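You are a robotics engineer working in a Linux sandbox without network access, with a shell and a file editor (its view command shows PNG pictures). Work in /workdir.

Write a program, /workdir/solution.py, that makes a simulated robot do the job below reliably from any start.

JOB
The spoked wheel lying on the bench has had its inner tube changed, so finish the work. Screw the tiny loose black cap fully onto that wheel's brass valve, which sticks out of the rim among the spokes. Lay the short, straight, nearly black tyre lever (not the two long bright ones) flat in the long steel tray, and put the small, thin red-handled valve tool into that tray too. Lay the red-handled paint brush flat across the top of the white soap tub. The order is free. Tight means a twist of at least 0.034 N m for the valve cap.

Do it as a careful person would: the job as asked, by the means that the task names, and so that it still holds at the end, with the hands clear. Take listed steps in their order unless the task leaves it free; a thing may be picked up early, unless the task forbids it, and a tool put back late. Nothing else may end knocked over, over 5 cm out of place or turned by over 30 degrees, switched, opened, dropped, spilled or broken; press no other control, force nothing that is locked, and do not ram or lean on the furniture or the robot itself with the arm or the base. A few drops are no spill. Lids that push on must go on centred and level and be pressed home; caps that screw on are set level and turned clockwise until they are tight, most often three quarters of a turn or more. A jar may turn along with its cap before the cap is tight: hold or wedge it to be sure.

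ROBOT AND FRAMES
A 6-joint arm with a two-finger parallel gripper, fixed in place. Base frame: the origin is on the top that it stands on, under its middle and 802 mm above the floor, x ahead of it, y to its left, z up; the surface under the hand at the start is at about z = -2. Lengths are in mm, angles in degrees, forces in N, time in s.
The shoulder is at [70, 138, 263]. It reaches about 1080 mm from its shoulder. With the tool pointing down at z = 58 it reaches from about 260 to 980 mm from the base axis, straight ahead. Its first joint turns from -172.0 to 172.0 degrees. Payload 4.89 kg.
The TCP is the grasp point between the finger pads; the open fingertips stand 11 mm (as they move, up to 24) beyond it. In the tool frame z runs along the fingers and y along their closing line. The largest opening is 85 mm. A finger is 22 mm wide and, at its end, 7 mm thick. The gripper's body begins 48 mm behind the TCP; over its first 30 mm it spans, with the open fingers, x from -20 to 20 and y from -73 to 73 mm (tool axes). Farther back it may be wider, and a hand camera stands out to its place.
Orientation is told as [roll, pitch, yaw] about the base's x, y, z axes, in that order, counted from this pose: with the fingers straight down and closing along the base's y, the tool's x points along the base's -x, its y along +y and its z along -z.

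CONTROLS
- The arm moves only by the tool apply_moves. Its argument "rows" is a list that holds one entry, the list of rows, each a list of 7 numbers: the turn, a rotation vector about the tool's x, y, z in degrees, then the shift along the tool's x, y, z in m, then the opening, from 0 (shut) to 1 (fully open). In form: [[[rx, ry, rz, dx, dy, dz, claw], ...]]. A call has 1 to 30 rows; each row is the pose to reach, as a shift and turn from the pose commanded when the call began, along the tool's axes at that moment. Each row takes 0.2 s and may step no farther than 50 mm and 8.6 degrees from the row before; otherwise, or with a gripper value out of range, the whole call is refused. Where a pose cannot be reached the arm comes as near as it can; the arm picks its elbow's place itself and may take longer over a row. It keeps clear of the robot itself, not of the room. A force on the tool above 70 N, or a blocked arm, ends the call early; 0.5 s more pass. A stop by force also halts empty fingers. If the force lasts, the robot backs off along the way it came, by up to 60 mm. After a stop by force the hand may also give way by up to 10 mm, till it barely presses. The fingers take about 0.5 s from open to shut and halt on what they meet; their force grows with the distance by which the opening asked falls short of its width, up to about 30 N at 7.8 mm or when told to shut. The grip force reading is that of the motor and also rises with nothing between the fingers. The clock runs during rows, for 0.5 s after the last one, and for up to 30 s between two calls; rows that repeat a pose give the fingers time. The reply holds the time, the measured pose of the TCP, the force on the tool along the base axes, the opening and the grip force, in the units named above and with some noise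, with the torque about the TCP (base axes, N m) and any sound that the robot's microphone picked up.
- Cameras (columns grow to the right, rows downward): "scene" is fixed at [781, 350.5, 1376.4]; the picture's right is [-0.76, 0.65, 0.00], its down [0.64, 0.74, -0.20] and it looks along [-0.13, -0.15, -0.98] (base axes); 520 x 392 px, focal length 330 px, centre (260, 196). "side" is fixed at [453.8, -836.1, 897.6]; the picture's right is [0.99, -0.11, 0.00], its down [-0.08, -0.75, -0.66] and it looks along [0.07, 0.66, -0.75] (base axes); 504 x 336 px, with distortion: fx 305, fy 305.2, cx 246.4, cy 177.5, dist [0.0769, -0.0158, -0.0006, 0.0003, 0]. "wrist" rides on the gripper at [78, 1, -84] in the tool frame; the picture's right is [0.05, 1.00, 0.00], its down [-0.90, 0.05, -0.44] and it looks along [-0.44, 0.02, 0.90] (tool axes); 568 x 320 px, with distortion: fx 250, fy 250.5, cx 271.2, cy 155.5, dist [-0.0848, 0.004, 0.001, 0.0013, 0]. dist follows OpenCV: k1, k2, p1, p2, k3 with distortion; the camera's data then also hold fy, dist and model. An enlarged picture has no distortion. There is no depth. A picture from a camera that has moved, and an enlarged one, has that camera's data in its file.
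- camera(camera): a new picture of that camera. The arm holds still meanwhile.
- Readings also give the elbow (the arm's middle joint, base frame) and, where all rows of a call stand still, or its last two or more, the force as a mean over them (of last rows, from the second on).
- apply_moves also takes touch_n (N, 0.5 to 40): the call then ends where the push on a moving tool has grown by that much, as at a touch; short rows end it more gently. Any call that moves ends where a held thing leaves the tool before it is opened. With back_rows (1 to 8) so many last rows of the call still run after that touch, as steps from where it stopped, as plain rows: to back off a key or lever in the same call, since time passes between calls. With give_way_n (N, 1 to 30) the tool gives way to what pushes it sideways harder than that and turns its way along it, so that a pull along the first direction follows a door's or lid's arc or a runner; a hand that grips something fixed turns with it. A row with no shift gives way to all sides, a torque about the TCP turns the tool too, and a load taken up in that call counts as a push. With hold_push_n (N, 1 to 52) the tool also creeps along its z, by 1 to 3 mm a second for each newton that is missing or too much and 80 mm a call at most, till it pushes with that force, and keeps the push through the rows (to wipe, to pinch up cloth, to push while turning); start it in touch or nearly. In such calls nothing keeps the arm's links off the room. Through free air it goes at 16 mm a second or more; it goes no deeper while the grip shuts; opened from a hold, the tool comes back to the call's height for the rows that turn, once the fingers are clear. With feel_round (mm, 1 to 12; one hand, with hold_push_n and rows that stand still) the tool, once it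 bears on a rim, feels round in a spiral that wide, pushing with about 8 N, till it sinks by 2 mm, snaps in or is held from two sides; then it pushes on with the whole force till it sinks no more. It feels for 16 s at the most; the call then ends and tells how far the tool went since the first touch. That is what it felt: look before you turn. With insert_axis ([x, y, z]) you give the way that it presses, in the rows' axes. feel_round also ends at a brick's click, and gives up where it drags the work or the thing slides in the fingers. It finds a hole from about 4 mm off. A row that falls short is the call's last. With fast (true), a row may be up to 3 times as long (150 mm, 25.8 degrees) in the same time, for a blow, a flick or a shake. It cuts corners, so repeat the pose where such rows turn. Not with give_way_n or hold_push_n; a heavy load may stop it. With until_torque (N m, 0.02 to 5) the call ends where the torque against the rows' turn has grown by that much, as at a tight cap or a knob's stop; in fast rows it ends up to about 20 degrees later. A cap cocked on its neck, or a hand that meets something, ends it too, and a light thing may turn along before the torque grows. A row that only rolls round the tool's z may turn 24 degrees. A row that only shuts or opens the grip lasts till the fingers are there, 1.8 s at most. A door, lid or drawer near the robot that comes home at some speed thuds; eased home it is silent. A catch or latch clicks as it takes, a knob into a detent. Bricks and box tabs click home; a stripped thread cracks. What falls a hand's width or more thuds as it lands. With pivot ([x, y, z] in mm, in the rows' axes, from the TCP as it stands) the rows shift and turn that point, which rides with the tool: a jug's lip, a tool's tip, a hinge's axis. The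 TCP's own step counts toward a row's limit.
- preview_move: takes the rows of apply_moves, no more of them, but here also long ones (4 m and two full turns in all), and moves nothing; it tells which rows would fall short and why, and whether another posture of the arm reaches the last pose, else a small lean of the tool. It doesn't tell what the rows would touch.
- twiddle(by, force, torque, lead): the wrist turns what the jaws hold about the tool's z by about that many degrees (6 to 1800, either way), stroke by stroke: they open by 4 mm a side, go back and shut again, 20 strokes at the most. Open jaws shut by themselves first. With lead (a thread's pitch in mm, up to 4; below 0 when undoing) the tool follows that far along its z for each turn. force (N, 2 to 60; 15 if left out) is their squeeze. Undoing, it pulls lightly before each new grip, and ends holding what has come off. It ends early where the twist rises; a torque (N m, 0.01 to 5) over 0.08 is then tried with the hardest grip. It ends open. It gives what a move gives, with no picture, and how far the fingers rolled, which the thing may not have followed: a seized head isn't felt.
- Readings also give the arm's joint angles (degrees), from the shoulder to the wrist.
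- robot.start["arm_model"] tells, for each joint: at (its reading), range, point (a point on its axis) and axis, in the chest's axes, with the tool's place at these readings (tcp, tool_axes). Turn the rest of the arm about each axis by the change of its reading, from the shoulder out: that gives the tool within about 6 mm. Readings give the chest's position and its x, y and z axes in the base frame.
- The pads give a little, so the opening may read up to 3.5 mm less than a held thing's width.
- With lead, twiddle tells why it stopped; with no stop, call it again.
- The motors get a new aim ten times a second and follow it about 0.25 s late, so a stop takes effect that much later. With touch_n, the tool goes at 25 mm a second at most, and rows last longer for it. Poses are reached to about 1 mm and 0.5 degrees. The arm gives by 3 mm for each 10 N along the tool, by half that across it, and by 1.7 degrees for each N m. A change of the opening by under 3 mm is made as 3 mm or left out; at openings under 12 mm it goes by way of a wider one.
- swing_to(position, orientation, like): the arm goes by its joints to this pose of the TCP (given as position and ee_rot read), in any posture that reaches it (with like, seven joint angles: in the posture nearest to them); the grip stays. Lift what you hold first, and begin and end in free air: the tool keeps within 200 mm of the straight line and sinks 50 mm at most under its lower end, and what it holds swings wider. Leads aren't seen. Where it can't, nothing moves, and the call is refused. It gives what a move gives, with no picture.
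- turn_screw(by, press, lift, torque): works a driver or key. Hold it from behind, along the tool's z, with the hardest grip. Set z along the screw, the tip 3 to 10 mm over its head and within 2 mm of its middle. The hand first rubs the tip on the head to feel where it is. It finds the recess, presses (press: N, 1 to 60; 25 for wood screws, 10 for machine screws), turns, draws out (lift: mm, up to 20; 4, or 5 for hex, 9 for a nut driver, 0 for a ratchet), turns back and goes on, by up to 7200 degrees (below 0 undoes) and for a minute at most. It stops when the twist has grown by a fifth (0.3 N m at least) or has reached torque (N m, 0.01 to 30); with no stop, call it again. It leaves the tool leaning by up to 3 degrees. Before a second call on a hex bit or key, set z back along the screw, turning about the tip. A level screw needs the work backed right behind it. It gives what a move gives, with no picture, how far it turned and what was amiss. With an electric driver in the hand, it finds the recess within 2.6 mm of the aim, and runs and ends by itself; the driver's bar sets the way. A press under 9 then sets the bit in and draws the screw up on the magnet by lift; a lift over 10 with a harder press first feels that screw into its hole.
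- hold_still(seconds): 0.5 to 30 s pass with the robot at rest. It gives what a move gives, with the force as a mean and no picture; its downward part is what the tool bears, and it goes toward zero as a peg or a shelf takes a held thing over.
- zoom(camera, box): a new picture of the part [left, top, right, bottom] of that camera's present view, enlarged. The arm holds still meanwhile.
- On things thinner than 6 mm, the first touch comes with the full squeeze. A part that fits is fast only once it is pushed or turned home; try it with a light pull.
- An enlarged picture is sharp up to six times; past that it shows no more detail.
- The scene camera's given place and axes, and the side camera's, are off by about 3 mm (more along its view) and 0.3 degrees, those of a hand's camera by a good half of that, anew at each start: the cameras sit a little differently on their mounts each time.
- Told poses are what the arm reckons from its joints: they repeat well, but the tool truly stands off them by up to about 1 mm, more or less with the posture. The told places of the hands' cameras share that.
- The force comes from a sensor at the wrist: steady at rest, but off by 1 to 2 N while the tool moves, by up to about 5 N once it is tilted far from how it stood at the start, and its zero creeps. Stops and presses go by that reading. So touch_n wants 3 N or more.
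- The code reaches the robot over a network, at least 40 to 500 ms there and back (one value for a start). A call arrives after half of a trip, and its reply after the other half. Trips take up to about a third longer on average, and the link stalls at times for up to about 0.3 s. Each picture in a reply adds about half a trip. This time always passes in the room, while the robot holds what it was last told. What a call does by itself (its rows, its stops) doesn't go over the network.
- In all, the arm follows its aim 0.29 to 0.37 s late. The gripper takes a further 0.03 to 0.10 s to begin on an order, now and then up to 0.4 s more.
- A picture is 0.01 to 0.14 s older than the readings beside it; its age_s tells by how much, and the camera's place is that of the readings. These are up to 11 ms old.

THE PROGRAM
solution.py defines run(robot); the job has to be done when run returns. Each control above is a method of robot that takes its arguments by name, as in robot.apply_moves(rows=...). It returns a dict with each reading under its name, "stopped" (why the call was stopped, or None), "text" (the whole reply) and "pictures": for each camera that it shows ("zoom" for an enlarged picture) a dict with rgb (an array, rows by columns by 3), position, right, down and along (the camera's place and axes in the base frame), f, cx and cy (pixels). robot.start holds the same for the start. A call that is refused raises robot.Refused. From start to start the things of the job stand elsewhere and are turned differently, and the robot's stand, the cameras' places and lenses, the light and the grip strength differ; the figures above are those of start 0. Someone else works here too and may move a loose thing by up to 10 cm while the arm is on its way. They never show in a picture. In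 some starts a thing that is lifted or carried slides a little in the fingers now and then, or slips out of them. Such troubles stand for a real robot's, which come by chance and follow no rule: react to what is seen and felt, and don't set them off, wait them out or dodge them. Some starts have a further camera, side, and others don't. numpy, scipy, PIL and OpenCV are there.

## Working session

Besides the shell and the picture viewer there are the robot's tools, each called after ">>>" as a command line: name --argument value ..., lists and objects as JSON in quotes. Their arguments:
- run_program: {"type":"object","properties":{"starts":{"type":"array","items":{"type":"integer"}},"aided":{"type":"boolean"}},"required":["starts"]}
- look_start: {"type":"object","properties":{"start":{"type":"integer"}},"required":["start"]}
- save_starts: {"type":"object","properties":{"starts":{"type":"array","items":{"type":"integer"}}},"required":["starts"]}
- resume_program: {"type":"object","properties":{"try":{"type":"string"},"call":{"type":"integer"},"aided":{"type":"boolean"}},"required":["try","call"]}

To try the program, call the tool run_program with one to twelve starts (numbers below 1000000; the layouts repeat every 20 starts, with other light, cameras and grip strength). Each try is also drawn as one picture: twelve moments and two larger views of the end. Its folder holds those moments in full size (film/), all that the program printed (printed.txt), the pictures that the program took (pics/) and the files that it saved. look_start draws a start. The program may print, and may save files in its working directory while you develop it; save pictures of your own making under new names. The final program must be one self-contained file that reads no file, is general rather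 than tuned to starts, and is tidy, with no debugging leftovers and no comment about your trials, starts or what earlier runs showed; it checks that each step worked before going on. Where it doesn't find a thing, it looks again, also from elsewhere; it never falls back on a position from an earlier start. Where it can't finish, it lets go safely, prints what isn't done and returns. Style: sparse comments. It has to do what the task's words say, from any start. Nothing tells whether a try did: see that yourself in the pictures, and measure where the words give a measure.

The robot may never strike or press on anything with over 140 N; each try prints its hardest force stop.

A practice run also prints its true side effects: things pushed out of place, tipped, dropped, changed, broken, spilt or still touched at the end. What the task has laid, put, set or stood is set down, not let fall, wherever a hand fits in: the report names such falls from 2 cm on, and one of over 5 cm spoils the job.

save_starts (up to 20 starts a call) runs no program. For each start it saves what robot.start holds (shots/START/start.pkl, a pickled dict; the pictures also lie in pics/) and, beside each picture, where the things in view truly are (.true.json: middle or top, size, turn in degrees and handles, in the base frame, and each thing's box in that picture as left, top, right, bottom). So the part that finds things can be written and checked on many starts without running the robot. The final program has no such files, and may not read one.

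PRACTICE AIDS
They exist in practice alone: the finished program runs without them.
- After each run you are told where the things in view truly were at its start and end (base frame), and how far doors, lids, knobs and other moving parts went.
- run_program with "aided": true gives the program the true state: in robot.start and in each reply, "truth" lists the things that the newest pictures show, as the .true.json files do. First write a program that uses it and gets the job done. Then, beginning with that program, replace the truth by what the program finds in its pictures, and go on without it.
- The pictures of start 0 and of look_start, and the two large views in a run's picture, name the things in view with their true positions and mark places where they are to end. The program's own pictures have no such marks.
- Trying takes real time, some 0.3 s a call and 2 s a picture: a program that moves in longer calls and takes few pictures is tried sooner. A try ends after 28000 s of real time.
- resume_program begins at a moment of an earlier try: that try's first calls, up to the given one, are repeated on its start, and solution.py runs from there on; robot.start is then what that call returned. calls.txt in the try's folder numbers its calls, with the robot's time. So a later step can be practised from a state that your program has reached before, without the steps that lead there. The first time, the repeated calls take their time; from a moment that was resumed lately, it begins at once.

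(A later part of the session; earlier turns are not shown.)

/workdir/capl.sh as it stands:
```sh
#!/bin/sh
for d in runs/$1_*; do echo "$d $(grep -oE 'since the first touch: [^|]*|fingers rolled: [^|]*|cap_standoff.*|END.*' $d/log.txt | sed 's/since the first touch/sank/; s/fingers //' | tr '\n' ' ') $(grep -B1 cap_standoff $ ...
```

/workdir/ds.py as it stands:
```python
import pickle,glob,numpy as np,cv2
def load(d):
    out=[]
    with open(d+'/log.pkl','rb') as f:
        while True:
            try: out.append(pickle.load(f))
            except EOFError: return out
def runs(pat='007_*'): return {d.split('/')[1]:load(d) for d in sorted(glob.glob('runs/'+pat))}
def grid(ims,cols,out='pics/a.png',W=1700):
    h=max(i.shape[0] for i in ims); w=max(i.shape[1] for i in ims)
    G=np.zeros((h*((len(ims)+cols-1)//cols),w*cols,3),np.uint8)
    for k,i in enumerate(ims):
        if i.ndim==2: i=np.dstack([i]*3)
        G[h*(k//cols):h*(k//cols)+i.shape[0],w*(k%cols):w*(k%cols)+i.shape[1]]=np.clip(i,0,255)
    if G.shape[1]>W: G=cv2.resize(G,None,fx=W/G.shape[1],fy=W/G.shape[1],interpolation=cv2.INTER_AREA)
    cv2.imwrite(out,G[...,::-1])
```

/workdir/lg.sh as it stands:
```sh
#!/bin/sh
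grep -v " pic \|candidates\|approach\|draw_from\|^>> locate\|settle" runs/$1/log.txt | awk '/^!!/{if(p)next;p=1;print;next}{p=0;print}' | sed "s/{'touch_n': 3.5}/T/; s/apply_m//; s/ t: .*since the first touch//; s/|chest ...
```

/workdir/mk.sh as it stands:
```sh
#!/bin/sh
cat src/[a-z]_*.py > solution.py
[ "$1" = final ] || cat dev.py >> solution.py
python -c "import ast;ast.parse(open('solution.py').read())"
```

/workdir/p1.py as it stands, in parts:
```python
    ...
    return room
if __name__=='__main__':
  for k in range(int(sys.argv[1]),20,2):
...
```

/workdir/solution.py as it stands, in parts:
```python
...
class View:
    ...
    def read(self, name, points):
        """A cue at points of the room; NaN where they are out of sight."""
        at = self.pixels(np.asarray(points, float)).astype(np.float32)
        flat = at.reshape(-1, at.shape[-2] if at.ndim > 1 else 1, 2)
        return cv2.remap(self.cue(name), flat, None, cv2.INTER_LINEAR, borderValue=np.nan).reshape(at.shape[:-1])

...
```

```bash
cd /workdir && ./capl.sh 018; ./lg.sh 018_start4 | awk '/seat_cap/{p=1} p' | cut -c1-150 | head -50; grep -n "valve tool" runs/017_start74/log.txt | head -20 | cut -c1-200
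```

```text
runs/018_start4 sank: [0.1, 0.0, 0.0] rolled: 652.0 rolled: 1.0 cap_standoff () -> 0.30 rolled: -761.0 sank: [0.0, 0.1, 0.0] rolled: 642.0 rolled: 1.0 cap_standoff () -> 0.01 END cpu 9 calls [85, 28] valve [ 608.4 -222.8  102.2] bench -7.5 [ 0.5 -0.5  2.6  0.1 -0.1  0. ]  (0.98, [ 608.7 -223.    96.7    0.     0. ]) (0.98, [ 608.8 -222.9   96.4    0.     0. ]) 
runs/018_start6 sank: [0.0, -0.2, 0.0] rolled: 660.0 rolled: 1.0 cap_standoff () -> -0.14 rolled: -760.0 sank: [1.0, -0.2, -4.6] rolled: 644.0 rolled: 1.0 cap_standoff () -> -0.01 END cpu 10 calls [85, 28] valve [ 591.7 -231.2  101.6] bench -8.7 [ 0.9  1.8  2.6  0.1 -0.  -0. ]  (0.95, [ 591.9 -231.6   95.7    0.     0. ]) (0.95, [ 591.8 -231.5   95.8    0.     0. ]) 
 seat_cap () -> None
 #57 twiddle {'by': 1080, 'force': 20, 'torque': 0.06, 'lead': 0.8} [608.3, -222.6, 122.3] [-0.2, 0.3, -38.2] F [0.3, 0.3, -0.2] o 18.1 STOP t the wri
 #58 twiddle {'by': 1080, 'force': 20, 'torque': 0.06, 'lead': 0.8} [608.4, -222.6, 122.4] [-0.1, 0.4, -40.8] F [-0.4, -0.1, -0.3] o 18.1 STOP t the w
 tighten_cap () -> 653.00
 #59 5 [608.5, -222.7, 162.7] [-0.1, 0.4, -40.8] F [0.4, 0.5, -0.2] o 18.1 
 #60 3 [608.5, -222.7, 162.6] [-0.1, 0.4, -40.8] F [0.4, 0.1, -0.3] o 85.3 
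 #61 11 [608.4, -222.6, 167.0] [0.0, 0.2, 35.0] F [0.0, 0.2, -0.2] o 85.3 
 #63 19 [608.2, -222.5, 167.2] [-0.2, 0.1, -105.4] F [0.1, 0.2, -0.4] o 85.3 
 fit valve cap2 -> (0.98, [ 608.7 -223. 96.7 0. 0. ])
 cap_standoff () -> 0.30
>> fit_cap ()
 #65 2 [608.2, -223.1, 174.7] [0.1, -0.1, -105.3] F [0.0, 0.0, -0.1] o 85.3 
 #66 3 [608.3, -223.1, 174.8] [0.1, -0.1, -105.3] F [0.0, 0.6, -0.4] o 24.4 
 #67 17 T [608.0, -222.5, 124.9] [0.1, -0.1, -105.3] F [-0.1, 0.0, 1.0] o 24.4 
 #68 twiddle {'by': -1440, 'force': 20, 'torque': 0.12, 'lead': -0.8} [608.6, -223.1, 131.2] [0.3, -0.4, 115.2] F [0.4, 0.4, 0.0] o 11.6 STOP off its 
 #69 9 [609.0, -223.5, 166.3] [0.3, -0.4, 115.2] F [0.2, 0.4, 0.0] o 11.6 
 unscrew_cap () -> None
 #70 21 [608.2, -222.6, 165.3] [0.3, 0.1, -40.1] F [0.3, 0.8, -0.4] o 11.6 
 over_valve () -> None
 #72 7 T [608.2, -222.8, 138.7] [-0.2, 0.2, -40.0] F [-0.2, 0.5, 0.2] o 11.6 
 #73 19 T [607.8, -222.2, 124.7] [-0.2, 0.1, -40.0] F [-0.3, 0.6, 0.2] o 11.6 STOP row 16: touch 
 #74 5 {'hold_push_n': 6, 'feel_round': 4, 'insert_axis': [-0.0017453283658983088, 0.003490646098658943, 0.9999923845803569]} [607.8, -222.2, 124.7] [
 #75 8 {'hold_push_n': 4, 'insert_axis': [-0.0017453283658983088, 0.003490646098658943, 0.9999923845803569]} [608.6, -222.0, 124.6] [0.0, -0.1, -104.0
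 #76 3 [608.6, -222.1, 124.6] [-0.1, -0.1, -103.9] F [0.3, 0.4, 0.0] o 20.4 
 #77 1 [608.6, -222.3, 123.5] [-0.1, -0.1, -103.9] F [-0.1, 0.1, 0.2] o 20.4 
 seat_cap () -> None
 #78 twiddle {'by': 1080, 'force': 20, 'torque': 0.06, 'lead': 0.8} [608.6, -222.9, 122.1] [-0.1, 0.2, -44.3] F [0.1, 0.3, -0.1] o 18.3 STOP t the wri
 #79 twiddle {'by': 1080, 'force': 20, 'torque': 0.06, 'lead': 0.8} [608.7, -223.0, 122.3] [-0.1, 0.3, -46.4] F [-0.1, 0.2, 0.0] o 18.3 STOP t the wri
 tighten_cap () -> 643.00
 #80 6 [608.7, -223.1, 162.5] [-0.1, 0.3, -46.4] F [0.0, 0.2, -0.3] o 18.3 
 #81 3 [608.7, -223.1, 162.5] [-0.1, 0.3, -46.4] F [0.0, -0.1, -0.4] o 85.3 
 #82 12 [608.4, -223.0, 166.7] [-0.1, 0.1, 35.1] F [-0.2, 0.1, -0.2] o 85.3 
 #84 19 [608.2, -222.8, 166.8] [0.0, 0.2, -104.9] F [-0.2, 0.3, -0.4] o 85.3 
 fit valve cap2 -> (0.98, [ 608.8 -222.9 96.4 0. 0. ])
 cap_standoff () -> 0.01
END cpu 9 calls [85, 28] valve [ 608.4 -222.8 102.2] bench -7.5 [ 0.5 -0.5 2.6 0.1 -0.1 0. ]
11:  candidates (valve tool, .) -> ((0.87, [667.4 446.2  -5.  184.8   0. ]), (0.19, [272.7  82.3 101.   27.9   0. ]), (0.19, [437.4 242.5 101.   77.3   0. ]))
165:>> put_away (valve tool, tray)
180:>> take (valve tool)
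181:>> locate (valve tool)
184:  sight (valve tool, .) -> [605.7 421.1   0.4 184.8   0. ]
187:  sight (valve tool, .) -> [605.6 420.5   0.4 184.9   0. ]
188:  fit valve tool2 -> (0.93, [605.6 420.8   0.5 184.9   1.5])
189:  fit valve tool2 -> (0.93, [605.6 420.8   0.5 184.9   1.6])
190:  fit valve tool2 -> (0.93, [605.5 420.8   0.4 184.8   0. ])
191:  settle (valve tool, (., .)) -> True
192:  examine (valve tool, [662.1 440.6   0.4 184.8   0. ]) -> True
193:  plan_grip (valve tool, ()) -> (H[-27.4   0.   27. ] z[ 26   0 -97], 13)
198:  still_there (valve tool) -> True
199:  approach (valve tool) -> (H[-27.4   0.   27. ] z[ 26   0 -97], 13, True)
205:  grasp (valve tool) -> True
208:>> lay (valve tool, tray)
228:  fit valve tool2 -> (0.88, [631.  668.4   8.3  83.9   1.1])
229:  fit valve tool2 -> (0.88, [631.  668.4   8.3  83.9   1.1])
230:  settle (valve tool, (., .)) -> True
236:  lies_right (valve tool, tray) -> True
```

```bash
cd /workdir && ./mk.sh final && python - <<'E'
import ast,re,collections
s=open('solution.py').read(); t=ast.parse(s)
names=collections.Counter(re.findall(r'[A-Za-z_]\w*',s))
defs=set()
for n in ast.walk(t):
    if isinstance(n,(ast.FunctionDef,ast.ClassDef)): defs.add(n.name)
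    if isinstance(n,ast.Name) and isinstance(n.ctx,ast.Store): defs.add(n.id)
    if isinstance(n,ast.Attribute) and isinstance(n.ctx,ast.Store): defs.add(n.attr)
    if isinstance(n,ast.alias): defs.add(n.asname or n.name)
    if isinstance(n,ast.arg): defs.add(n.arg)
print('once:',[d for d in defs if names[d]==1])
for f in ast.walk(t):
    if isinstance(f,ast.FunctionDef):
        st={n.id for n in ast.walk(f) if isinstance(n,ast.Name) and isinstance(n.ctx,ast.Store)}|{a.arg for a in f.args.args}
        ld={n.id for n in ast.walk(f) if isinstance(n,ast.Name) and isinstance(n.ctx,ast.Load)}
        if st-ld-{'_','self'}: print(f.name,st-ld-{'_','self'})
L=s.split('\n'); print(len(L),[(i+1,len(l)) for i,l in enumerate(L) if len(l)>125])
E
grep -n "#" solution.py | cut -c1-120; tail -c 200 solution.py | cat -A | tail -3
```

```text
once: ['__getitem__']
contrast {'unseen', 'gap'}
contrast {'unseen', 'gap'}
maps {'view'}
1434 [(176, 128), (651, 128), (825, 126), (864, 132), (886, 130), (900, 126), (963, 130), (1123, 127), (1213, 134), (1330, 126)]
33:# ---------------------------------------------------------------- geometry
102:# ---------------------------------------------------------------- pictures
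189:# ---------------------------------------------------------------- shapes
387:# ---------------------------------------------------------------- the robot
646:# ---------------------------------------------------------------- obstacles and plans
648:# The parts in the tray, in its own frame: flat ones as boxes, tall ones as rods.
791:# Where a thing may be gripped: place along it, its width there, and a cost.
921:# ---------------------------------------------------------------- the job
948:    # Finding things
1157:    # Taking and laying down
1300:    # The cap
1390:    # The whole
    left = [name for name, step in steps.items() if not (ready and job.attempt(*step))]$
    job.attempt(job.withdraw)$
    print("Not done: " + "; ".join(left) + "." if left else "All done.")$
```

>>> run_program --starts '[100,101,103,104,107,108,109,113,115,117]'

```text
start 100: the program ran to its end; ended at 450 s after 190 calls; force stops 0; side effects: none; picture: runs/019_start100/film.png
truly, at the start (base frame, mm): worn tyre lever middle [594.0, -49.0, 111.0], turned 44.0 degrees; steel tray top [1118.0, 190.0, 2.0], turned 40.0 degrees; rear wheel middle [449.0, -188.0, 71.0], turned 44.0 degrees; red valve tool middle [773.0, -107.0, 4.0], turned 130.0 degrees; long steel tray middle [1118.0, 190.0, 23.0], turned 40.0 degrees; soap brush middle [743.0, 258.0, 6.0], turned -132.0 degrees; tyre soap tub middle [319.0, 247.0, 15.0], turned 129.0 degrees; sprocket nut middle [448.0, -227.0, 123.0], turned 44.0 degrees; sprocket nut middle [488.0, -188.0, 123.0], turned 44.0 degrees; rear sprocket middle [449.0, -188.0, 116.0], turned 44.0 degrees; sprocket nut middle [410.0, -187.0, 123.0], turned 44.0 degrees; sprocket nut middle [450.0, -149.0, 123.0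], turned 44.0 degrees; twelfth length of the rear tyre bead middle [574.0, -384.0, 94.0], turned to -0.0 degrees (shut 0.0, open 85.0); eleventh length of the rear tyre bead middle [489.0, -417.0, 94.0], turned to -0.0 degrees (shut 0.0, open 85.0); thirteenth length of the rear tyre bead middle [639.0, -321.0, 94.0], turned to -0.0 degrees (shut 0.0, open 85.0); tenth length of the rear tyre bead middle [399.0, -415.0, 94.0], turned to -0.0 degrees (shut 0.0, open 85.0)
truly, at the end (base frame, mm): worn tyre lever middle [1058.0, 172.0, 12.0], turned 40.0 degrees; steel tray top [1118.0, 190.0, 2.0], turned 40.0 degrees; rear wheel middle [449.0, -188.0, 71.0], turned 44.0 degrees; red valve tool middle [1068.0, 150.0, 14.0], turned 41.0 degrees; long steel tray middle [1118.0, 190.0, 23.0], turned 40.0 degrees; soap brush middle [322.0, 241.0, 40.0], turned 128.0 degrees; tyre soap tub middle [319.0, 247.0, 15.0], turned 129.0 degrees; impact socket middle [488.0, 429.0, 200.0], turned to -0.0 degrees (shut 0.0, open 360.0); impact wrench direction switch middle [389.0, 391.0, 165.0], slid to 0.0 (shut 0.0, open 8.0); cordless impact wrench middle [393.0, 396.0, 142.0], turned 19.0 degrees; impact wrench trigger middle [416.0, 404.0, 153.0], slid to -0.0 (shut 0.0, open 7.0); third length of the rear tyre bead middle [409.0, 41.0, 94.0], turned to -0.0 degrees (shut 0.0, open 85.0); second length of the rear tyre bead middle [500.0, 39.0, 94.0], turned to -0.0 degrees (shut 0.0, open 85.0); battery pack middle [384.0, 393.0, 25.0], turned 19.0 degrees; fourth length of the rear tyre bead middle [324.0, 9.0, 94.0], turned to -0.0 degrees (shut 0.0, open 85.0); first length of the rear tyre bead middle [583.0, 3.0, 94.0], turned to -0.0 degrees (shut 0.0, open 85.0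)
truly, parts that move: twelfth length of the rear tyre bead turns from 0 (shut) to 85 (open) degrees: -0 at the start, -0 to -0 on the way, -0 at the end; eleventh length of the rear tyre bead turns from 0 (shut) to 85 (open) degrees: -0 at the start, -0 to -0 on the way, -0 at the end; thirteenth length of the rear tyre bead turns from 0 (shut) to 85 (open) degrees: -0 at the start, -0 to -0 on the way, -0 at the end; tenth length of the rear tyre bead turns from 0 (shut) to 85 (open) degrees: -0 at the start, -0 to -0 on the way, -0 at the end; eighth length of the rear tyre bead turns from 0 (shut) to 85 (open) degrees: -0 at the start, -0 to -0 on the way, -0 at the end; ninth length of the rear tyre bead turns from 0 (shut) to 85 (open) degrees: -0 at the start, -0 to -0 on the way, -0 at the end; seventh length of the rear tyre bead turns from 0 (shut) to 85 (open) degrees: -0 at the start, -0 to -0 on the way, -0 at the end; sixth length of the rear tyre bead turns from 0 (shut) to 85 (open) degrees: -0 at the start, -0 to -0 on the way, -0 at the end
Trouble: the brush slipped out of the fingers.
All done.

start 101: the program ran to its end; ended at 535 s after 216 calls; force stops 0; side effects: none; picture: runs/019_start101/film.png
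truly, at the start (base frame, mm): worn tyre lever middle [455.0, 307.0, 106.0], turned 86.0 degrees; steel tray top [733.0, 806.0, -4.0], turned 90.0 degrees; rear wheel middle [442.0, 107.0, 66.0], turned 86.0 degrees; red valve tool middle [633.0, 456.0, -2.0], turned 26.0 degrees; long steel tray middle [733.0, 806.0, 17.0], turned 90.0 degrees; soap brush middle [352.0, 726.0, 1.0], turned -95.0 degrees; tyre soap tub middle [113.0, 302.0, 10.0], turned 13.0 degrees; impact socket middle [-10.0, 513.0, 195.0], turned to -0.0 degrees (shut 0.0, open 360.0); impact wrench direction switch middle [72.0, 445.0, 160.0], slid to 0.0 (shut 0.0, open 8.0); cordless impact wrench middle [65.0, 446.0, 136.0], turned 138.0 degrees; battery pack middle [62.0, 733.0, 65.0], turned 86.0 degrees; battery charger plug middle [-51.0, 811.0, 102.0], turned 86.0 degrees; battery charger middle [87.0, 731.0, 15.0], turned 86.0 degrees; battery pack middle [72.0, 439.0, 19.0], turned 138.0 degrees; air chuck middle [95.0, 930.0, 149.0], turned 86.0 degrees; battery charger cord middle [-23.0, 797.0, 17.0]
truly, at the end (base frame, mm): worn tyre lever middle [708.0, 746.0, 7.0], turned 90.0 degrees; steel tray top [733.0, 806.0, -4.0], turned 90.0 degrees; rear wheel middle [442.0, 107.0, 66.0], turned 86.0 degrees; red valve tool middle [730.0, 749.0, 8.0], turned 93.0 degrees; long steel tray middle [733.0, 806.0, 17.0], turned 90.0 degrees; soap brush middle [122.0, 305.0, 35.0], turned -151.0 degrees; tyre soap tub middle [113.0, 302.0, 10.0], turned 13.0 degrees; cordless impact wrench middle [65.0, 446.0, 136.0], turned 138.0 degrees; impact socket middle [-10.0, 513.0, 195.0], turned to -0.0 degrees (shut 0.0, open 360.0); second length of the rear tyre bead middle [326.0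, 308.0, 90.0], turned to -0.0 degrees (shut 0.0, open 85.0); third length of the rear tyre bead middle [257.0, 248.0, 90.0], turned to -0.0 degrees (shut 0.0, open 85.0); first length of the rear tyre bead middle [412.0, 337.0, 90.0], turned to -0.0 degrees (shut 0.0, open 85.0); battery pack middle [72.0, 439.0, 19.0], turned 138.0 degrees; fourth length of the rear tyre bead middle [217.0, 167.0, 90.0], turned to -0.0 degrees (shut 0.0, open 85.0); sixteenth length of the rear tyre bead middle [502.0, 332.0, 90.0], turned to -0.0 degrees (shut 0.0, open 85.0)
truly, parts that move: impact socket turns from 0 (shut) to 360 (open) degrees: -0 at the start, -0 to -0 on the way, -0 at the end; impact wrench direction switch slides from 0 (shut) to 8 (open) mm: 0 at the start, 0 to 0 on the way, 0 at the end; tenth length of the rear tyre bead turns from 0 (shut) to 85 (open) degrees: -0 at the start, -0 to -0 on the way, -0 at the end; eleventh length of the rear tyre bead turns from 0 (shut) to 85 (open) degrees: -0 at the start, -0 to -0 on the way, -0 at the end; ninth length of the rear tyre bead turns from 0 (shut) to 85 (open) degrees: -0 at the start, -0 to -0 on the way, -0 at the end; twelfth length of the rear tyre bead turns from 0 (shut) to 85 (open) degrees: -0 at the start, -0 to -0 on the way, -0 at the end; eighth length of the rear tyre bead turns from 0 (shut) to 85 (open) degrees: -0 at the start, -0 to -0 on the way, -0 at the end; seventh length of the rear tyre bead turns from 0 (shut) to 85 (open) degrees: -0 at the start, -0 to -0 on the way, -0 at the end
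Trouble: the valve tool slipped out of the fingers.
All done.

start 103: the program ran to its end; ended at 452 s after 191 calls; force stops 0; side effects: none; picture: runs/019_start103/film.png
truly, at the start (base frame, mm): worn tyre lever middle [605.0, -16.0, 104.0], turned 46.0 degrees; steel tray top [1019.0, 188.0, -5.0], turned 45.0 degrees; rear wheel middle [466.0, -160.0, 64.0], turned 46.0 degrees; red valve tool middle [785.0, -142.0, -3.0], turned 76.0 degrees; long steel tray middle [1019.0, 188.0, 16.0], turned 45.0 degrees; soap brush middle [938.0, 506.0, 1.0], turned -174.0 degrees; tyre soap tub middle [303.0, 198.0, 8.0], turned 170.0 degrees; second length of the rear tyre bead middle [507.0, 69.0, 87.0], turned to -0.0 degrees (shut 0.0, open 85.0); first length of the rear tyre bead middle [591.0, 36.0, 87.0], turned to -0.0 degrees (shut 0.0, open 85.0); third length of the rear tyre bead middle [416.0, 67.0, 87.0], turned to -0.0 degrees (shut 0.0, open 85.0); sprocket nut middle [466.0, -121.0, 116.0], turned 46.0 degrees; sixteenth length of the rear tyre bead middle [657.0, -27.0, 87.0], turned to -0.0 degrees (shut 0.0, open 85.0); sprocket nut middle [505.0, -159.0, 116.0], turned 46.0 degrees; rear sprocket middle [466.0, -160.0, 109.0], turned 46.0 degrees; fourth length of the rear tyre bead middle [333.0, 30.0, 87.0], turned to -0.0 degrees (shut 0.0, open 85.0); sprocket nut middle [427.0, -161.0, 116.0], turned 46.0 degrees
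truly, at the end (base frame, mm): worn tyre lever middle [962.0, 164.0, 6.0], turned 45.0 degrees; steel tray top [1019.0, 188.0, -5.0], turned 45.0 degrees; rear wheel middle [466.0, -160.0, 64.0], turned 46.0 degrees; red valve tool middle [974.0, 139.0, 7.0], turned 55.0 degrees; long steel tray middle [1019.0, 188.0, 16.0], turned 45.0 degrees; soap brush middle [299.0, 196.0, 34.0], turned -8.0 degrees; tyre soap tub middle [303.0, 198.0, 8.0], turned 170.0 degrees; impact wrench direction switch middle [384.0, 351.0, 158.0], slid to 0.0 (shut 0.0, open 8.0); cordless impact wrench middle [383.0, 359.0, 135.0], turned 64.0 degrees; impact wrench trigger middle [393.0, 380.0, 146.0], slid to -0.0 (shut 0.0, open 7.0); impact socket middle [427.0, 449.0, 193.0], turned to -0.0 degrees (shut 0.0, open 360.0); second length of the rear tyre bead middle [507.0, 69.0, 87.0], turned to -0.0 degrees (shut 0.0, open 85.0); third length of the rear tyre bead middle [416.0, 67.0, 87.0], turned to -0.0 degrees (shut 0.0, open 85.0); first length of the rear tyre bead middle [591.0, 36.0, 87.0], turned to -0.0 degrees (shut 0.0, open 85.0); fourth length of the rear tyre bead middle [333.0, 30.0, 87.0], turned to -0.0 degrees (shut 0.0, open 85.0); battery pack middle [378.0, 350.0, 18.0], turned 64.0 degrees
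truly, parts that move: second length of the rear tyre bead turns from 0 (shut) to 85 (open) degrees: -0 at the start, -0 to -0 on the way, -0 at the end; first length of the rear tyre bead turns from 0 (shut) to 85 (open) degrees: -0 at the start, -0 to -0 on the way, -0 at the end; third length of the rear tyre bead turns from 0 (shut) to 85 (open) degrees: -0 at the start, -0 to -0 on the way, -0 at the end; sixteenth length of the rear tyre bead turns from 0 (shut) to 85 (open) degrees: -0 at the start, -0 to -0 on the way, -0 at the end; fourth length of the rear tyre bead turns from 0 (shut) to 85 (open) degrees: -0 at the start, -0 to -0 on the way, -0 at the end; eighth length of the rear tyre bead turns from 0 (shut) to 85 (open) degrees: -0 at the start, -0 to -0 on the way, -0 at the end; ninth length of the rear tyre bead turns from 0 (shut) to 85 (open) degrees: -0 at the start, -0 to -0 on the way, -0 at the end; seventh length of the rear tyre bead turns from 0 (shut) to 85 (open) degrees: -0 at the start, -0 to -0 on the way, -0 at the end
All done.

start 104: the program ran to its end; ended at 455 s after 182 calls; force stops 0; side effects: none; picture: runs/019_start104/film.png
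truly, at the start (base frame, mm): worn tyre lever middle [608.0, 30.0, 105.0], turned 47.0 degrees; steel tray top [1025.0, 139.0, -4.0], turned -140.0 degrees; rear wheel middle [472.0, -117.0, 65.0], turned 47.0 degrees; red valve tool middle [814.0, -127.0, -2.0], turned 104.0 degrees; long steel tray middle [1025.0, 139.0, 17.0], turned -140.0 degrees; soap brush middle [832.0, 468.0, 0.0], turned 45.0 degrees; tyre soap tub middle [245.0, 365.0, 9.0], turned 45.0 degrees; sprocket nut middle [474.0, -156.0, 118.0], turned 47.0 degrees; sprocket nut middle [511.0, -116.0, 118.0], turned 47.0 degrees; sprocket nut middle [433.0, -119.0, 118.0], turned 47.0 degrees; sprocket nut middle [471.0, -78.0, 118.0], turned 47.0 degrees; rear sprocket middle [472.0, -117.0, 111.0], turned 47.0 degrees; twelfth length of the rear tyre bead middle [609.0, -305.0, 89.0], turned to -0.0 degrees (shut 0.0, open 85.0); eleventh length of the rear tyre bead middle [527.0, -343.0, 89.0], turned to -0.0 degrees (shut 0.0, open 85.0); thirteenth length of the rear tyre bead middle [671.0, -239.0, 89.0], turned to -0.0 degrees (shut 0.0, open 85.0); tenth length of the rear tyre bead middle [436.0, -347.0, 89.0], turned to -0.0 degrees (shut 0.0, open 85.0)
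truly, at the end (base frame, mm): worn tyre lever middle [1001.0, 87.0, 11.0], turned 43.0 degrees; steel tray top [1025.0, 139.0, -4.0], turned -140.0 degrees; rear wheel middle [472.0, -117.0, 65.0], turned 47.0 degrees; red valve tool middle [945.0, 81.0, 2.0], turned 40.0 degrees; long steel tray middle [1025.0, 139.0, 17.0], turned -140.0 degrees; soap brush middle [244.0, 362.0, 35.0], turned 45.0 degrees; tyre soap tub middle [246.0, 366.0, 9.0], turned 45.0 degrees; impact wrench direction switch middle [440.0, 437.0, 159.0], slid to 0.0 (shut 0.0, open 8.0); cordless impact wrench middle [439.0, 444.0, 136.0], turned 66.0 degrees; impact socket middle [479.0, 536.0, 194.0], turned to -0.0 degrees (shut 0.0, open 360.0); battery pack middle [435.0, 435.0, 19.0], turned 66.0 degrees; third length of the rear tyre bead middle [418.0, 109.0, 89.0], turned to -0.0 degrees (shut 0.0, open 85.0)
truly, parts that move: twelfth length of the rear tyre bead turns from 0 (shut) to 85 (open) degrees: -0 at the start, -0 to -0 on the way, -0 at the end; eleventh length of the rear tyre bead turns from 0 (shut) to 85 (open) degrees: -0 at the start, -0 to -0 on the way, -0 at the end; thirteenth length of the rear tyre bead turns from 0 (shut) to 85 (open) degrees: -0 at the start, -0 to -0 on the way, -0 at the end; tenth length of the rear tyre bead turns from 0 (shut) to 85 (open) degrees: -0 at the start, -0 to -0 on the way, -0 at the end; ninth length of the rear tyre bead turns from 0 (shut) to 85 (open) degrees: -0 at the start, -0 to -0 on the way, -0 at the end; eighth length of the rear tyre bead turns from 0 (shut) to 85 (open) degrees: -0 at the start, -0 to -0 on the way, -0 at the end; seventh length of the rear tyre bead turns from 0 (shut) to 85 (open) degrees: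 -0 at the start, -0 to -0 on the way, -0 at the end; fourteenth length of the rear tyre bead turns from 0 (shut) to 85 (open) degrees: -0 at the start, -0 to -0 on the way, -0 at the end
All done.

start 107: the program ran to its end; ended at 465 s after 193 calls; force stops 0; side effects: none; picture: runs/019_start107/film.png
truly, at the start (base frame, mm): worn tyre lever middle [452.0, 380.0, 108.0], turned 86.0 degrees; steel tray top [711.0, 719.0, -2.0], turned 113.0 degrees; rear wheel middle [438.0, 179.0, 68.0], turned 86.0 degrees; red valve tool middle [593.0, 499.0, 0.0], turned 159.0 degrees; long steel tray middle [711.0, 719.0, 19.0], turned 113.0 degrees; soap brush middle [377.0, 869.0, 2.0], turned 91.0 degrees; tyre soap tub middle [149.0, 581.0, 11.0], turned -95.0 degrees; sprocket nut middle [468.0, 205.0, 121.0], turned 86.0 degrees; sixteenth length of the rear tyre bead middle [499.0, 404.0, 91.0], turned to -0.0 degrees (shut 0.0, open 85.0); sprocket nut middle [413.0, 208.0, 121.0], turned 86.0 degrees; first length of the rear tyre bead middle [408.0, 410.0, 91.0], turned to -0.0 degrees (shut 0.0, open 85.0); fifteenth length of the rear tyre bead middle [580.0, 363.0, 91.0], turned to -0.0 degrees (shut 0.0, open 85.0); rear sprocket middle [438.0, 179.0, 114.0], turned 86.0 degrees; sprocket nut middle [464.0, 150.0, 121.0], turned 86.0 degrees; second length of the rear tyre bead middle [322.0, 380.0, 91.0], turned to -0.0 degrees (shut 0.0, open 85.0); sprocket nut middle [409.0, 153.0, 121.0], turned 86.0 degrees
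truly, at the end (base frame, mm): worn tyre lever middle [713.0, 647.0, 9.0], turned -69.0 degrees; steel tray top [711.0, 719.0, -2.0], turned 113.0 degrees; rear wheel middle [438.0, 179.0, 68.0], turned 86.0 degrees; red valve tool middle [748.0, 628.0, 10.0], turned -77.0 degrees; long steel tray middle [711.0, 719.0, 19.0], turned 113.0 degrees; soap brush middle [147.0, 573.0, 36.0], turned 85.0 degrees; tyre soap tub middle [149.0, 581.0, 11.0], turned -95.0 degrees; impact wrench direction switch middle [7.0, 531.0, 161.0], slid to 0.0 (shut 0.0, open 8.0); cordless impact wrench middle [2.0, 537.0, 138.0], turned 99.0 degrees; impact socket middle [-13.0, 636.0, 196.0], turned to -0.0 degrees (shut 0.0, open 360.0); third length of the rear tyre bead middle [254.0, 321.0, 92.0], turned to -0.0 degrees (shut 0.0, open 85.0); second length of the rear tyre bead middle [322.0, 380.0, 91.0], turned to -0.0 degrees (shut 0.0, open 85.0); fourth length of the rear tyre bead middle [214.0, 239.0, 92.0], turned to -0.0 degrees (shut 0.0, open 85.0); battery pack middle [4.0, 527.0, 21.0], turned 99.0 degrees; first length of the rear tyre bead middle [408.0, 410.0, 91.0], turned to -0.0 degrees (shut 0.0, open 85.0); fifth length of the rear tyre bead middle [208.0, 149.0, 92.0], turned to -0.0 degrees (shut 0.0, open 85.0)
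truly, parts that move: sixteenth length of the rear tyre bead turns from 0 (shut) to 85 (open) degrees: -0 at the start, -0 to -0 on the way, -0 at the end; first length of the rear tyre bead turns from 0 (shut) to 85 (open) degrees: -0 at the start, -0 to -0 on the way, -0 at the end; fifteenth length of the rear tyre bead turns from 0 (shut) to 85 (open) degrees: -0 at the start, -0 to -0 on the way, -0 at the end; second length of the rear tyre bead turns from 0 (shut) to 85 (open) degrees: -0 at the start, -0 to -0 on the way, -0 at the end; ninth length of the rear tyre bead turns from 0 (shut) to 85 (open) degrees: -0 at the start, -0 to -0 on the way, -0 at the end; eighth length of the rear tyre bead turns from 0 (shut) to 85 (open) degrees: -0 at the start, -0 to -0 on the way, -0 at the end; tenth length of the rear tyre bead turns from 0 (shut) to 85 (open) degrees: -0 at the start, -0 to -0 on the way, -0 at the end; seventh length of the rear tyre bead turns from 0 (shut) to 85 (open) degrees: -0 at the start, -0 to -0 on the way, -0 at the end
All done.

start 108: the program ran to its end; ended at 492 s after 210 calls; force stops 0; side effects: none; picture: runs/019_start108/film.png
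truly, at the start (base frame, mm): worn tyre lever middle [452.0, 130.0, 105.0], turned 92.0 degrees; steel tray top [623.0, 518.0, -6.0], turned 87.0 degrees; rear wheel middle [457.0, -71.0, 65.0], turned 92.0 degrees; red valve tool middle [637.0, 193.0, -4.0], turned 92.0 degrees; long steel tray middle [623.0, 518.0, 15.0], turned 87.0 degrees; soap brush middle [321.0, 410.0, -1.0], turned -71.0 degrees; tyre soap tub middle [148.0, 359.0, 8.0], turned 106.0 degrees; fifteenth length of the rear tyre bead middle [581.0, 126.0, 88.0], turned to -0.0 degrees (shut 0.0, open 85.0); sixteenth length of the rear tyre bead middle [496.0, 158.0, 88.0], turned to -0.0 degrees (shut 0.0, open 85.0); sprocket nut middle [484.0, -43.0, 117.0], turned 92.0 degrees; fourteenth length of the rear tyre bead middle [647.0, 63.0, 88.0], turned to -0.0 degrees (shut 0.0, open 85.0); sprocket nut middle [429.0, -44.0, 117.0], turned 92.0 degrees; first length of the rear tyre bead middle [406.0, 155.0, 88.0], turned to -0.0 degrees (shut 0.0, open 85.0); rear sprocket middle [457.0, -71.0, 110.0], turned 92.0 degrees; sprocket nut middle [485.0, -98.0, 117.0], turned 92.0 degrees; sprocket nut middle [430.0, -100.0, 117.0], turned 92.0 degrees
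truly, at the end (base frame, mm): worn tyre lever middle [603.0, 581.0, 10.0], turned -93.0 degrees; steel tray top [623.0, 518.0, -6.0], turned 87.0 degrees; rear wheel middle [457.0, -71.0, 65.0], turned 92.0 degrees; red valve tool middle [621.0, 453.0, 6.0], turned 87.0 degrees; long steel tray middle [623.0, 518.0, 15.0], turned 87.0 degrees; soap brush middle [149.0, 364.0, 37.0], turned -76.0 degrees; tyre soap tub middle [148.0, 359.0, 8.0], turned 106.0 degrees; impact socket middle [-38.0, 420.0, 193.0], turned to -0.0 degrees (shut 0.0, open 360.0); cordless impact wrench middle [19.0, 337.0, 134.0], turned 124.0 degrees; battery pack middle [21.0, 517.0, 63.0], turned 92.0 degrees; air chuck middle [35.0, 716.0, 147.0], turned 92.0 degrees; battery charger plug middle [-99.0, 584.0, 100.0], turned 92.0 degrees; battery charger middle [46.0, 518.0, 13.0], turned 92.0 degrees; battery pack middle [24.0, 328.0, 17.0], turned 124.0 degrees; battery charger cord middle [-70.0, 573.0, 15.0]; new inner tube middle [346.0, 546.0, 10.0]
truly, parts that move: fifteenth length of the rear tyre bead turns from 0 (shut) to 85 (open) degrees: -0 at the start, -0 to -0 on the way, -0 at the end; sixteenth length of the rear tyre bead turns from 0 (shut) to 85 (open) degrees: -0 at the start, -0 to -0 on the way, -0 at the end; fourteenth length of the rear tyre bead turns from 0 (shut) to 85 (open) degrees: -0 at the start, -0 to -0 on the way, -0 at the end; first length of the rear tyre bead turns from 0 (shut) to 85 (open) degrees: -0 at the start, -0 to -0 on the way, -0 at the end; seventh length of the rear tyre bead turns from 0 (shut) to 85 (open) degrees: -0 at the start, -0 to -0 on the way, -0 at the end; eighth length of the rear tyre bead turns from 0 (shut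) to 85 (open) degrees: -0 at the start, -0 to -0 on the way, -0 at the end; sixth length of the rear tyre bead turns from 0 (shut) to 85 (open) degrees: -0 at the start, -0 to -0 on the way, -0 at the end; ninth length of the rear tyre bead turns from 0 (shut) to 85 (open) degrees: -0 at the start, -0 to -0 on the way, -0 at the end
Trouble: the hand can't get at the tyre lever.
All done.

start 109: the program ran to its end; ended at 495 s after 200 calls; force stops 0; side effects: none; picture: runs/019_start109/film.png
truly, at the start (base frame, mm): worn tyre lever middle [458.0, 280.0, 110.0], turned 85.0 degrees; steel tray top [722.0, 795.0, -1.0], turned 96.0 degrees; rear wheel middle [441.0, 80.0, 70.0], turned 85.0 degrees; red valve tool middle [720.0, 311.0, 1.0], turned -117.0 degrees; long steel tray middle [722.0, 795.0, 20.0], turned 96.0 degrees; soap brush middle [340.0, 662.0, 4.0], turned -85.0 degrees; tyre soap tub middle [64.0, 329.0, 13.0], turned 8.0 degrees; cordless impact wrench middle [45.0, 551.0, 139.0], turned 145.0 degrees; impact socket middle [-37.0, 609.0, 198.0], turned to -0.0 degrees (shut 0.0, open 360.0); battery pack middle [53.0, 545.0, 22.0], turned 145.0 degrees; third length of the rear tyre bead middle [260.0, 225.0, 93.0], turned to -0.0 degrees (shut 0.0, open 85.0); second length of the rear tyre bead middle [329.0, 284.0, 93.0], turned to -0.0 degrees (shut 0.0, open 85.0); battery pack middle [74.0, 713.0, 68.0], turned 85.0 degrees
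truly, at the end (base frame, mm): worn tyre lever middle [702.0, 735.0, 10.0], turned 95.0 degrees; steel tray top [722.0, 795.0, -1.0], turned 96.0 degrees; rear wheel middle [441.0, 80.0, 70.0], turned 85.0 degrees; red valve tool middle [732.0, 697.0, 11.0], turned -93.0 degrees; long steel tray middle [722.0, 795.0, 20.0], turned 96.0 degrees; soap brush middle [63.0, 336.0, 38.0], turned -83.0 degrees; tyre soap tub middle [64.0, 328.0, 13.0], turned 8.0 degrees; impact wrench direction switch middle [53.0, 551.0, 163.0], slid to 0.0 (shut 0.0, open 8.0); impact socket middle [-37.0, 609.0, 198.0], turned to -0.0 degrees (shut 0.0, open 360.0); cordless impact wrench middle [45.0, 551.0, 139.0], turned 145.0 degrees; battery pack middle [53.0, 545.0, 22.0], turned 145.0 degrees; battery pack middle [74.0, 713.0, 68.0], turned 85.0 degrees; battery charger plug middle [-38.0, 793.0, 105.0], turned 85.0 degrees; third length of the rear tyre bead middle [260.0, 225.0, 93.0], turned to -0.0 degrees (shut 0.0, open 85.0); battery charger middle [99.0, 711.0, 18.0], turned 85.0 degrees
truly, parts that move: impact socket turns from 0 (shut) to 360 (open) degrees: -0 at the start, -0 to -0 on the way, -0 at the end; third length of the rear tyre bead turns from 0 (shut) to 85 (open) degrees: -0 at the start, -0 to -0 on the way, -0 at the end; second length of the rear tyre bead turns from 0 (shut) to 85 (open) degrees: -0 at the start, -0 to -0 on the way, -0 at the end; ninth length of the rear tyre bead turns from 0 (shut) to 85 (open) degrees: -0 at the start, -0 to -0 on the way, -0 at the end; eighth length of the rear tyre bead turns from 0 (shut) to 85 (open) degrees: -0 at the start, -0 to -0 on the way, -0 at the end; tenth length of the rear tyre bead turns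 from 0 (shut) to 85 (open) degrees: -0 at the start, -0 to -0 on the way, -0 at the end; seventh length of the rear tyre bead turns from 0 (shut) to 85 (open) degrees: -0 at the start, -0 to -0 on the way, -0 at the end; eleventh length of the rear tyre bead turns from 0 (shut) to 85 (open) degrees: -0 at the start, -0 to -0 on the way, -0 at the end
Trouble: the valve was not found.
All done.

start 113: the program ran to its end; ended at 394 s after 168 calls; force stops 0; side effects: none; picture: runs/019_start113/film.png
truly, at the start (base frame, mm): worn tyre lever middle [626.0, -40.0, 110.0], turned 39.0 degrees; steel tray top [1042.0, 58.0, -1.0], turned -151.0 degrees; rear wheel middle [470.0, -165.0, 70.0], turned 39.0 degrees; red valve tool middle [821.0, -228.0, 1.0], turned -115.0 degrees; long steel tray middle [1042.0, 58.0, 20.0], turned -151.0 degrees; soap brush middle [769.0, 240.0, 4.0], turned -117.0 degrees; tyre soap tub middle [400.0, 292.0, 13.0], turned -54.0 degrees; second length of the rear tyre bead middle [540.0, 57.0, 93.0], turned to -0.0 degrees (shut 0.0, open 85.0); third length of the rear tyre bead middle [449.0, 66.0, 93.0], turned to -0.0 degrees (shut 0.0, open 85.0); first length of the rear tyre bead middle [619.0, 13.0, 93.0], turned to -0.0 degrees (shut 0.0, open 85.0); cordless impact wrench middle [528.0, 355.0, 139.0], turned 75.0 degrees; fourth length of the rear tyre bead middle [362.0, 41.0, 93.0], turned to -0.0 degrees (shut 0.0, open 85.0); sixteenth length of the rear tyre bead middle [676.0, -58.0, 93.0], turned to -0.0 degrees (shut 0.0, open 85.0); sprocket nut middle [474.0, -127.0, 122.0], turned 39.0 degrees; impact socket middle [555.0, 452.0, 198.0], turned to -0.0 degrees (shut 0.0, open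 360.0); sprocket nut middle [509.0, -170.0, 122.0], turned 39.0 degrees
truly, at the end (base frame, mm): worn tyre lever middle [1001.0, 8.0, 14.0], turned 29.0 degrees; steel tray top [1042.0, 58.0, -1.0], turned -151.0 degrees; rear wheel middle [470.0, -165.0, 70.0], turned 39.0 degrees; red valve tool middle [922.0, 1.0, 5.0], turned -151.0 degrees; long steel tray middle [1042.0, 58.0, 20.0], turned -151.0 degrees; soap brush middle [403.0, 286.0, 38.0], turned 126.0 degrees; tyre soap tub middle [400.0, 292.0, 13.0], turned -54.0 degrees; cordless impact wrench middle [528.0, 355.0, 139.0], turned 75.0 degrees; third length of the rear tyre bead middle [449.0, 66.0, 93.0], turned to -0.0 degrees (shut 0.0, open 85.0); second length of the rear tyre bead middle [540.0, 56.0, 93.0], turned to -0.0 degrees (shut 0.0, open 85.0); impact socket middle [555.0, 452.0, 198.0], turned to -0.0 degrees (shut 0.0, open 360.0); fourth length of the rear tyre bead middle [362.0, 41.0, 93.0], turned to -0.0 degrees (shut 0.0, open 85.0); first length of the rear tyre bead middle [619.0, 13.0, 93.0], turned to -0.0 degrees (shut 0.0, open 85.0); battery pack middle [526.0, 345.0, 22.0], turned 75.0 degrees; fifth length of the rear tyre bead middle [292.0, -16.0, 93.0], turned to -0.0 degrees (shut 0.0, open 85.0); sprocket nut middle [474.0, -127.0, 122.0], turned 39.0 degrees
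truly, parts that move: second length of the rear tyre bead turns from 0 (shut) to 85 (open) degrees: -0 at the start, -0 to -0 on the way, -0 at the end; third length of the rear tyre bead turns from 0 (shut) to 85 (open) degrees: -0 at the start, -0 to -0 on the way, -0 at the end; first length of the rear tyre bead turns from 0 (shut) to 85 (open) degrees: -0 at the start, -0 to -0 on the way, -0 at the end; fourth length of the rear tyre bead turns from 0 (shut) to 85 (open) degrees: -0 at the start, -0 to -0 on the way, -0 at the end; sixteenth length of the rear tyre bead turns from 0 (shut) to 85 (open) degrees: -0 at the start, -0 to -0 on the way, -0 at the end; impact socket turns from 0 (shut) to 360 (open) degrees: -0 at the start, -0 to -0 on the way, -0 at the end; ninth length of the rear tyre bead turns from 0 (shut) to 85 (open) degrees: -0 at the start, -0 to -0 on the way, -0 at the end; eighth length of the rear tyre bead turns from 0 (shut) to 85 (open) degrees: -0 at the start, -0 to -0 on the way, -0 at the end
All done.

start 115: the program ran to its end; ended at 667 s after 309 calls; force stops 0; side effects: none; picture: runs/019_start115/film.png
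truly, at the start (base frame, mm): worn tyre lever middle [607.0, -53.0, 106.0], turned 43.0 degrees; steel tray top [1000.0, 49.0, -5.0], turned -137.0 degrees; rear wheel middle [460.0, -188.0, 66.0], turned 43.0 degrees; red valve tool middle [705.0, -73.0, -3.0], turned 61.0 degrees; long steel tray middle [1000.0, 49.0, 16.0], turned -137.0 degrees; soap brush middle [752.0, 194.0, 0.0], turned 64.0 degrees; tyre soap tub middle [242.0, 341.0, 9.0], turned 171.0 degrees; cordless impact wrench middle [374.0, 375.0, 135.0], turned 79.0 degrees; impact socket middle [392.0, 473.0, 194.0], turned to -0.0 degrees (shut 0.0, open 360.0); third length of the rear tyre bead middle [424.0, 42.0, 90.0], turned to -0.0 degrees (shut 0.0, open 85.0); second length of the rear tyre bead middle [515.0, 38.0, 90.0], turned to -0.0 degrees (shut 0.0, open 85.0); battery pack middle [372.0, 365.0, 18.0], turned 79.0 degrees; fourth length of the rear tyre bead middle [339.0, 11.0, 90.0], turned to -0.0 degrees (shut 0.0, open 85.0); first length of the rear tyre bead middle [597.0, 0.0, 90.0], turned to -0.0 degrees (shut 0.0, open 85.0); battery pack middle [618.0, 527.0, 64.0], turned 43.0 degrees
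truly, at the end (base frame, mm): worn tyre lever middle [973.0, -9.0, 10.0], turned 44.0 degrees; steel tray top [1000.0, 49.0, -5.0], turned -137.0 degrees; rear wheel middle [460.0, -188.0, 66.0], turned 43.0 degrees; red valve tool middle [896.0, -36.0, 1.0], turned -137.0 degrees; long steel tray middle [1000.0, 49.0, 16.0], turned -137.0 degrees; soap brush middle [240.0, 334.0, 34.0], turned 83.0 degrees; tyre soap tub middle [242.0, 341.0, 9.0], turned 171.0 degrees; impact socket middle [392.0, 473.0, 194.0], turned to -0.0 degrees (shut 0.0, open 360.0); impact wrench direction switch middle [376.0, 368.0, 159.0], slid to 0.0 (shut 0.0, open 8.0); cordless impact wrench middle [374.0, 375.0, 135.0], turned 79.0 degrees; battery pack middle [372.0, 365.0, 18.0], turned 79.0 degrees
truly, parts that move: impact socket turns from 0 (shut) to 360 (open) degrees: -0 at the start, -0 to -0 on the way, -0 at the end; third length of the rear tyre bead turns from 0 (shut) to 85 (open) degrees: -0 at the start, -0 to -0 on the way, -0 at the end; second length of the rear tyre bead turns from 0 (shut) to 85 (open) degrees: -0 at the start, -0 to -0 on the way, -0 at the end; fourth length of the rear tyre bead turns from 0 (shut) to 85 (open) degrees: -0 at the start, -0 to -0 on the way, -0 at the end; first length of the rear tyre bead turns from 0 (shut) to 85 (open) degrees: -0 at the start, -0 to -0 on the way, -0 at the end; ninth length of the rear tyre bead turns from 0 (shut) to 85 (open) degrees: -0 at the start, -0 to -0 on the way, -0 at the end; eighth length of the rear tyre bead turns from 0 (shut) to 85 (open) degrees: -0 at the start, -0 to -0 on the way, -0 at the end; tenth length of the rear tyre bead turns from 0 (shut) to 85 (open) degrees: -0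 at the start, -0 to -0 on the way, -0 at the end
Trouble: the brush found no rest at the soap tub.
All done.

start 117: the program ran to its end; ended at 423 s after 189 calls; force stops 0; side effects: none; picture: runs/019_start117/film.png
truly, at the start (base frame, mm): worn tyre lever middle [576.0, -12.0, 104.0], turned 48.0 degrees; steel tray top [922.0, 127.0, -5.0], turned -130.0 degrees; rear wheel middle [441.0, -160.0, 64.0], turned 48.0 degrees; red valve tool middle [966.0, 8.0, -3.0], turned -143.0 degrees; long steel tray middle [922.0, 127.0, 16.0], turned -130.0 degrees; soap brush middle [765.0, 304.0, -1.0], turned 29.0 degrees; tyre soap tub middle [473.0, 335.0, 8.0], turned 116.0 degrees; sprocket nut middle [443.0, -199.0, 116.0], turned 48.0 degrees; sprocket nut middle [402.0, -162.0, 116.0], turned 48.0 degrees; rear sprocket middle [441.0, -160.0, 109.0], turned 48.0 degrees; sprocket nut middle [480.0, -158.0, 116.0], turned 48.0 degrees; sprocket nut middle [439.0, -121.0, 116.0], turned 48.0 degrees; ninth length of the rear tyre bead middle [321.0, -359.0, 87.0], turned to -0.0 degrees (shut 0.0, open 85.0); eighth length of the rear tyre bead middle [254.0, -298.0, 87.0], turned to -0.0 degrees (shut 0.0, open 85.0); tenth length of the rear tyre bead middle [407.0, -390.0, 87.0], turned to -0.0 degrees (shut 0.0, open 85.0); seventh length of the rear tyre bead middle [215.0, -216.0, 87.0], turned to -0.0 degrees (shut 0.0, open 85.0)
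truly, at the end (base frame, mm): worn tyre lever middle [959.0, 132.0, 7.0], turned 50.0 degrees; steel tray top [922.0, 127.0, -5.0], turned -130.0 degrees; rear wheel middle [441.0, -160.0, 64.0], turned 48.0 degrees; red valve tool middle [962.0, 178.0, 7.0], turned -130.0 degrees; long steel tray middle [922.0, 127.0, 16.0], turned -130.0 degrees; soap brush middle [468.0, 330.0, 33.0], turned 25.0 degrees; tyre soap tub middle [473.0, 335.0, 8.0], turned 116.0 degrees; impact wrench direction switch middle [370.0, 420.0, 158.0], slid to 0.0 (shut 0.0, open 8.0); cordless impact wrench middle [369.0, 427.0, 135.0], turned 66.0 degrees; impact socket middle [410.0, 519.0, 193.0], turned to -0.0 degrees (shut 0.0, open 360.0); second length of the rear tyre bead middle [475.0, 70.0, 87.0], turned to -0.0 degrees (shut 0.0, open 85.0); third length of the rear tyre bead middle [385.0, 66.0, 87.0], turned to -0.0 degrees (shut 0.0, open 85.0); first length of the rear tyre bead middle [561.0, 39.0, 87.0], turned to -0.0 degrees (shut 0.0, open 85.0); battery pack middle [365.0, 418.0, 18.0], turned 66.0 degrees; fourth length of the rear tyre bead middle [303.0, 27.0, 87.0], turned to -0.0 degrees (shut 0.0, open 85.0); battery pack middle [533.0, 567.0, 63.0], turned 48.0 degrees
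truly, parts that move: ninth length of the rear tyre bead turns from 0 (shut) to 85 (open) degrees: -0 at the start, -0 to -0 on the way, -0 at the end; eighth length of the rear tyre bead turns from 0 (shut) to 85 (open) degrees: -0 at the start, -0 to -0 on the way, -0 at the end; tenth length of the rear tyre bead turns from 0 (shut) to 85 (open) degrees: -0 at the start, -0 to -0 on the way, -0 at the end; seventh length of the rear tyre bead turns from 0 (shut) to 85 (open) degrees: -0 at the start, -0 to -0 on the way, -0 at the end; sixth length of the rear tyre bead turns from 0 (shut) to 85 (open) degrees: -0 at the start, -0 to -0 on the way, -0 at the end; fifth length of the rear tyre bead turns from 0 (shut) to 85 (open) degrees: -0 at the start, -0 to -0 on the way, -0 at the end; fourth length of the rear tyre bead turns from 0 (shut) to 85 (open) degrees: -0 at the start, -0 to -0 on the way, -0 at the end; third length of the rear tyre bead turns from 0 (shut) to 85 (open) degrees: -0 at the start, -0 to -0 on the way, -0 at the end
All done.
```

```bash
cd /workdir && cp solution.py final_v1.py && grep -n -A7 twiddle runs/019_start100/calls.txt | cut -c1-230 | head -12; ls runs/019_start100/pics | head -8; ls runs/019_start100/pics | wc -l; cat runs/019_start100/pics/$(ls runs/019_start100/pics | grep zoom.json | tail -1)
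```

```text
93:93 239.3 s twiddle
94:94 251.1 s twiddle
95-95 253.0 s apply_moves
96-96 254.8 s apply_moves
97-97 258.2 s apply_moves
98-98 258.4 s zoom
99-99 263.0 s apply_moves
100-100 263.2 s zoom
101-101 269.2 s apply_moves
000_scene.json
000_scene.png
000_side.json
000_side.png
000_wrist.json
000_wrist.png
002_scene.json
002_scene.png
120
{"position": [613.4, -229.5, 257.9], "right": [0.9221, -0.3863, -0.0234], "down": [-0.323, -0.8015, 0.5032], "along": [-0.2132, -0.4565, -0.8638], "f": 1183.6, "cx": 294.3, "cy": 207.7, "age_s": 0.024}
```

```bash
cd /workdir && cat > caps.py <<'E'
import sys,json
from t0 import *
def pic(d,n):
    f=glob.glob(d+'/pics/%03d_*.png'%n)[0]; p=json.load(open(f[:-3]+'json')); p['rgb']=cv2.imread(f)[...,::-1].copy(); return p
def calls(d): return [(int(l.split()[0]),float(l.split()[1]),l.split()[3]) for l in open(d+'/calls.txt') if l[0].isdigit()]
if __name__=='__main__':
    ims=[]
    for d in sorted(glob.glob('runs/%s_*'%sys.argv[1])):
        C=calls(d); T=[i for i,c in enumerate(C) if c[2]=='twiddle']
        Z=[c[0] for c in C[T[-1]:] if c[2]=='zoom'][:2]; B=[c[0] for c in C[:T[0]] if c[2]=='zoom'][-1]
        print(d,'twiddle s',[round(C[i][1]-C[i-1][1]) for i in T])
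        for n in (B,Z[1]):
            im=pic(d,n)['rgb']; h,w=im.shape[:2]; im=cv2.resize(im[h//2-130:h//2+130,w//2-130:w//2+130],(150,150),interpolation=cv2.INTER_AREA)
            cv2.putText(im,d.split('start')[1],(3,14),0,.5,(0,255,0),1); ims.append(im)
    grid(ims,10)
E
python caps.py 019
```

```text
runs/019_start100 twiddle s [55, 12]Traceback (most recent call last):
  File "/workdir/caps.py", line 13, in <module>
    im=pic(d,n)['rgb']; h,w=im.shape[:2]; im=cv2.resize(im[h//2-130:h//2+130,w//2-130:w//2+130],(150,150),interpolation=cv2.INTER_AREA)
       ~~~^^^^^
  File "/workdir/caps.py", line 4, in pic
    f=glob.glob(d+'/pics/%03d_*.png'%n)[0]; p=json.load(open(f[:-3]+'json')); p['rgb']=cv2.imread(f)[...,::-1].copy(); return p
      ~~~~~~~~~~~~~~~~~~~~~~~~~~~~~~~~~^^^
IndexError: list index out of range
```

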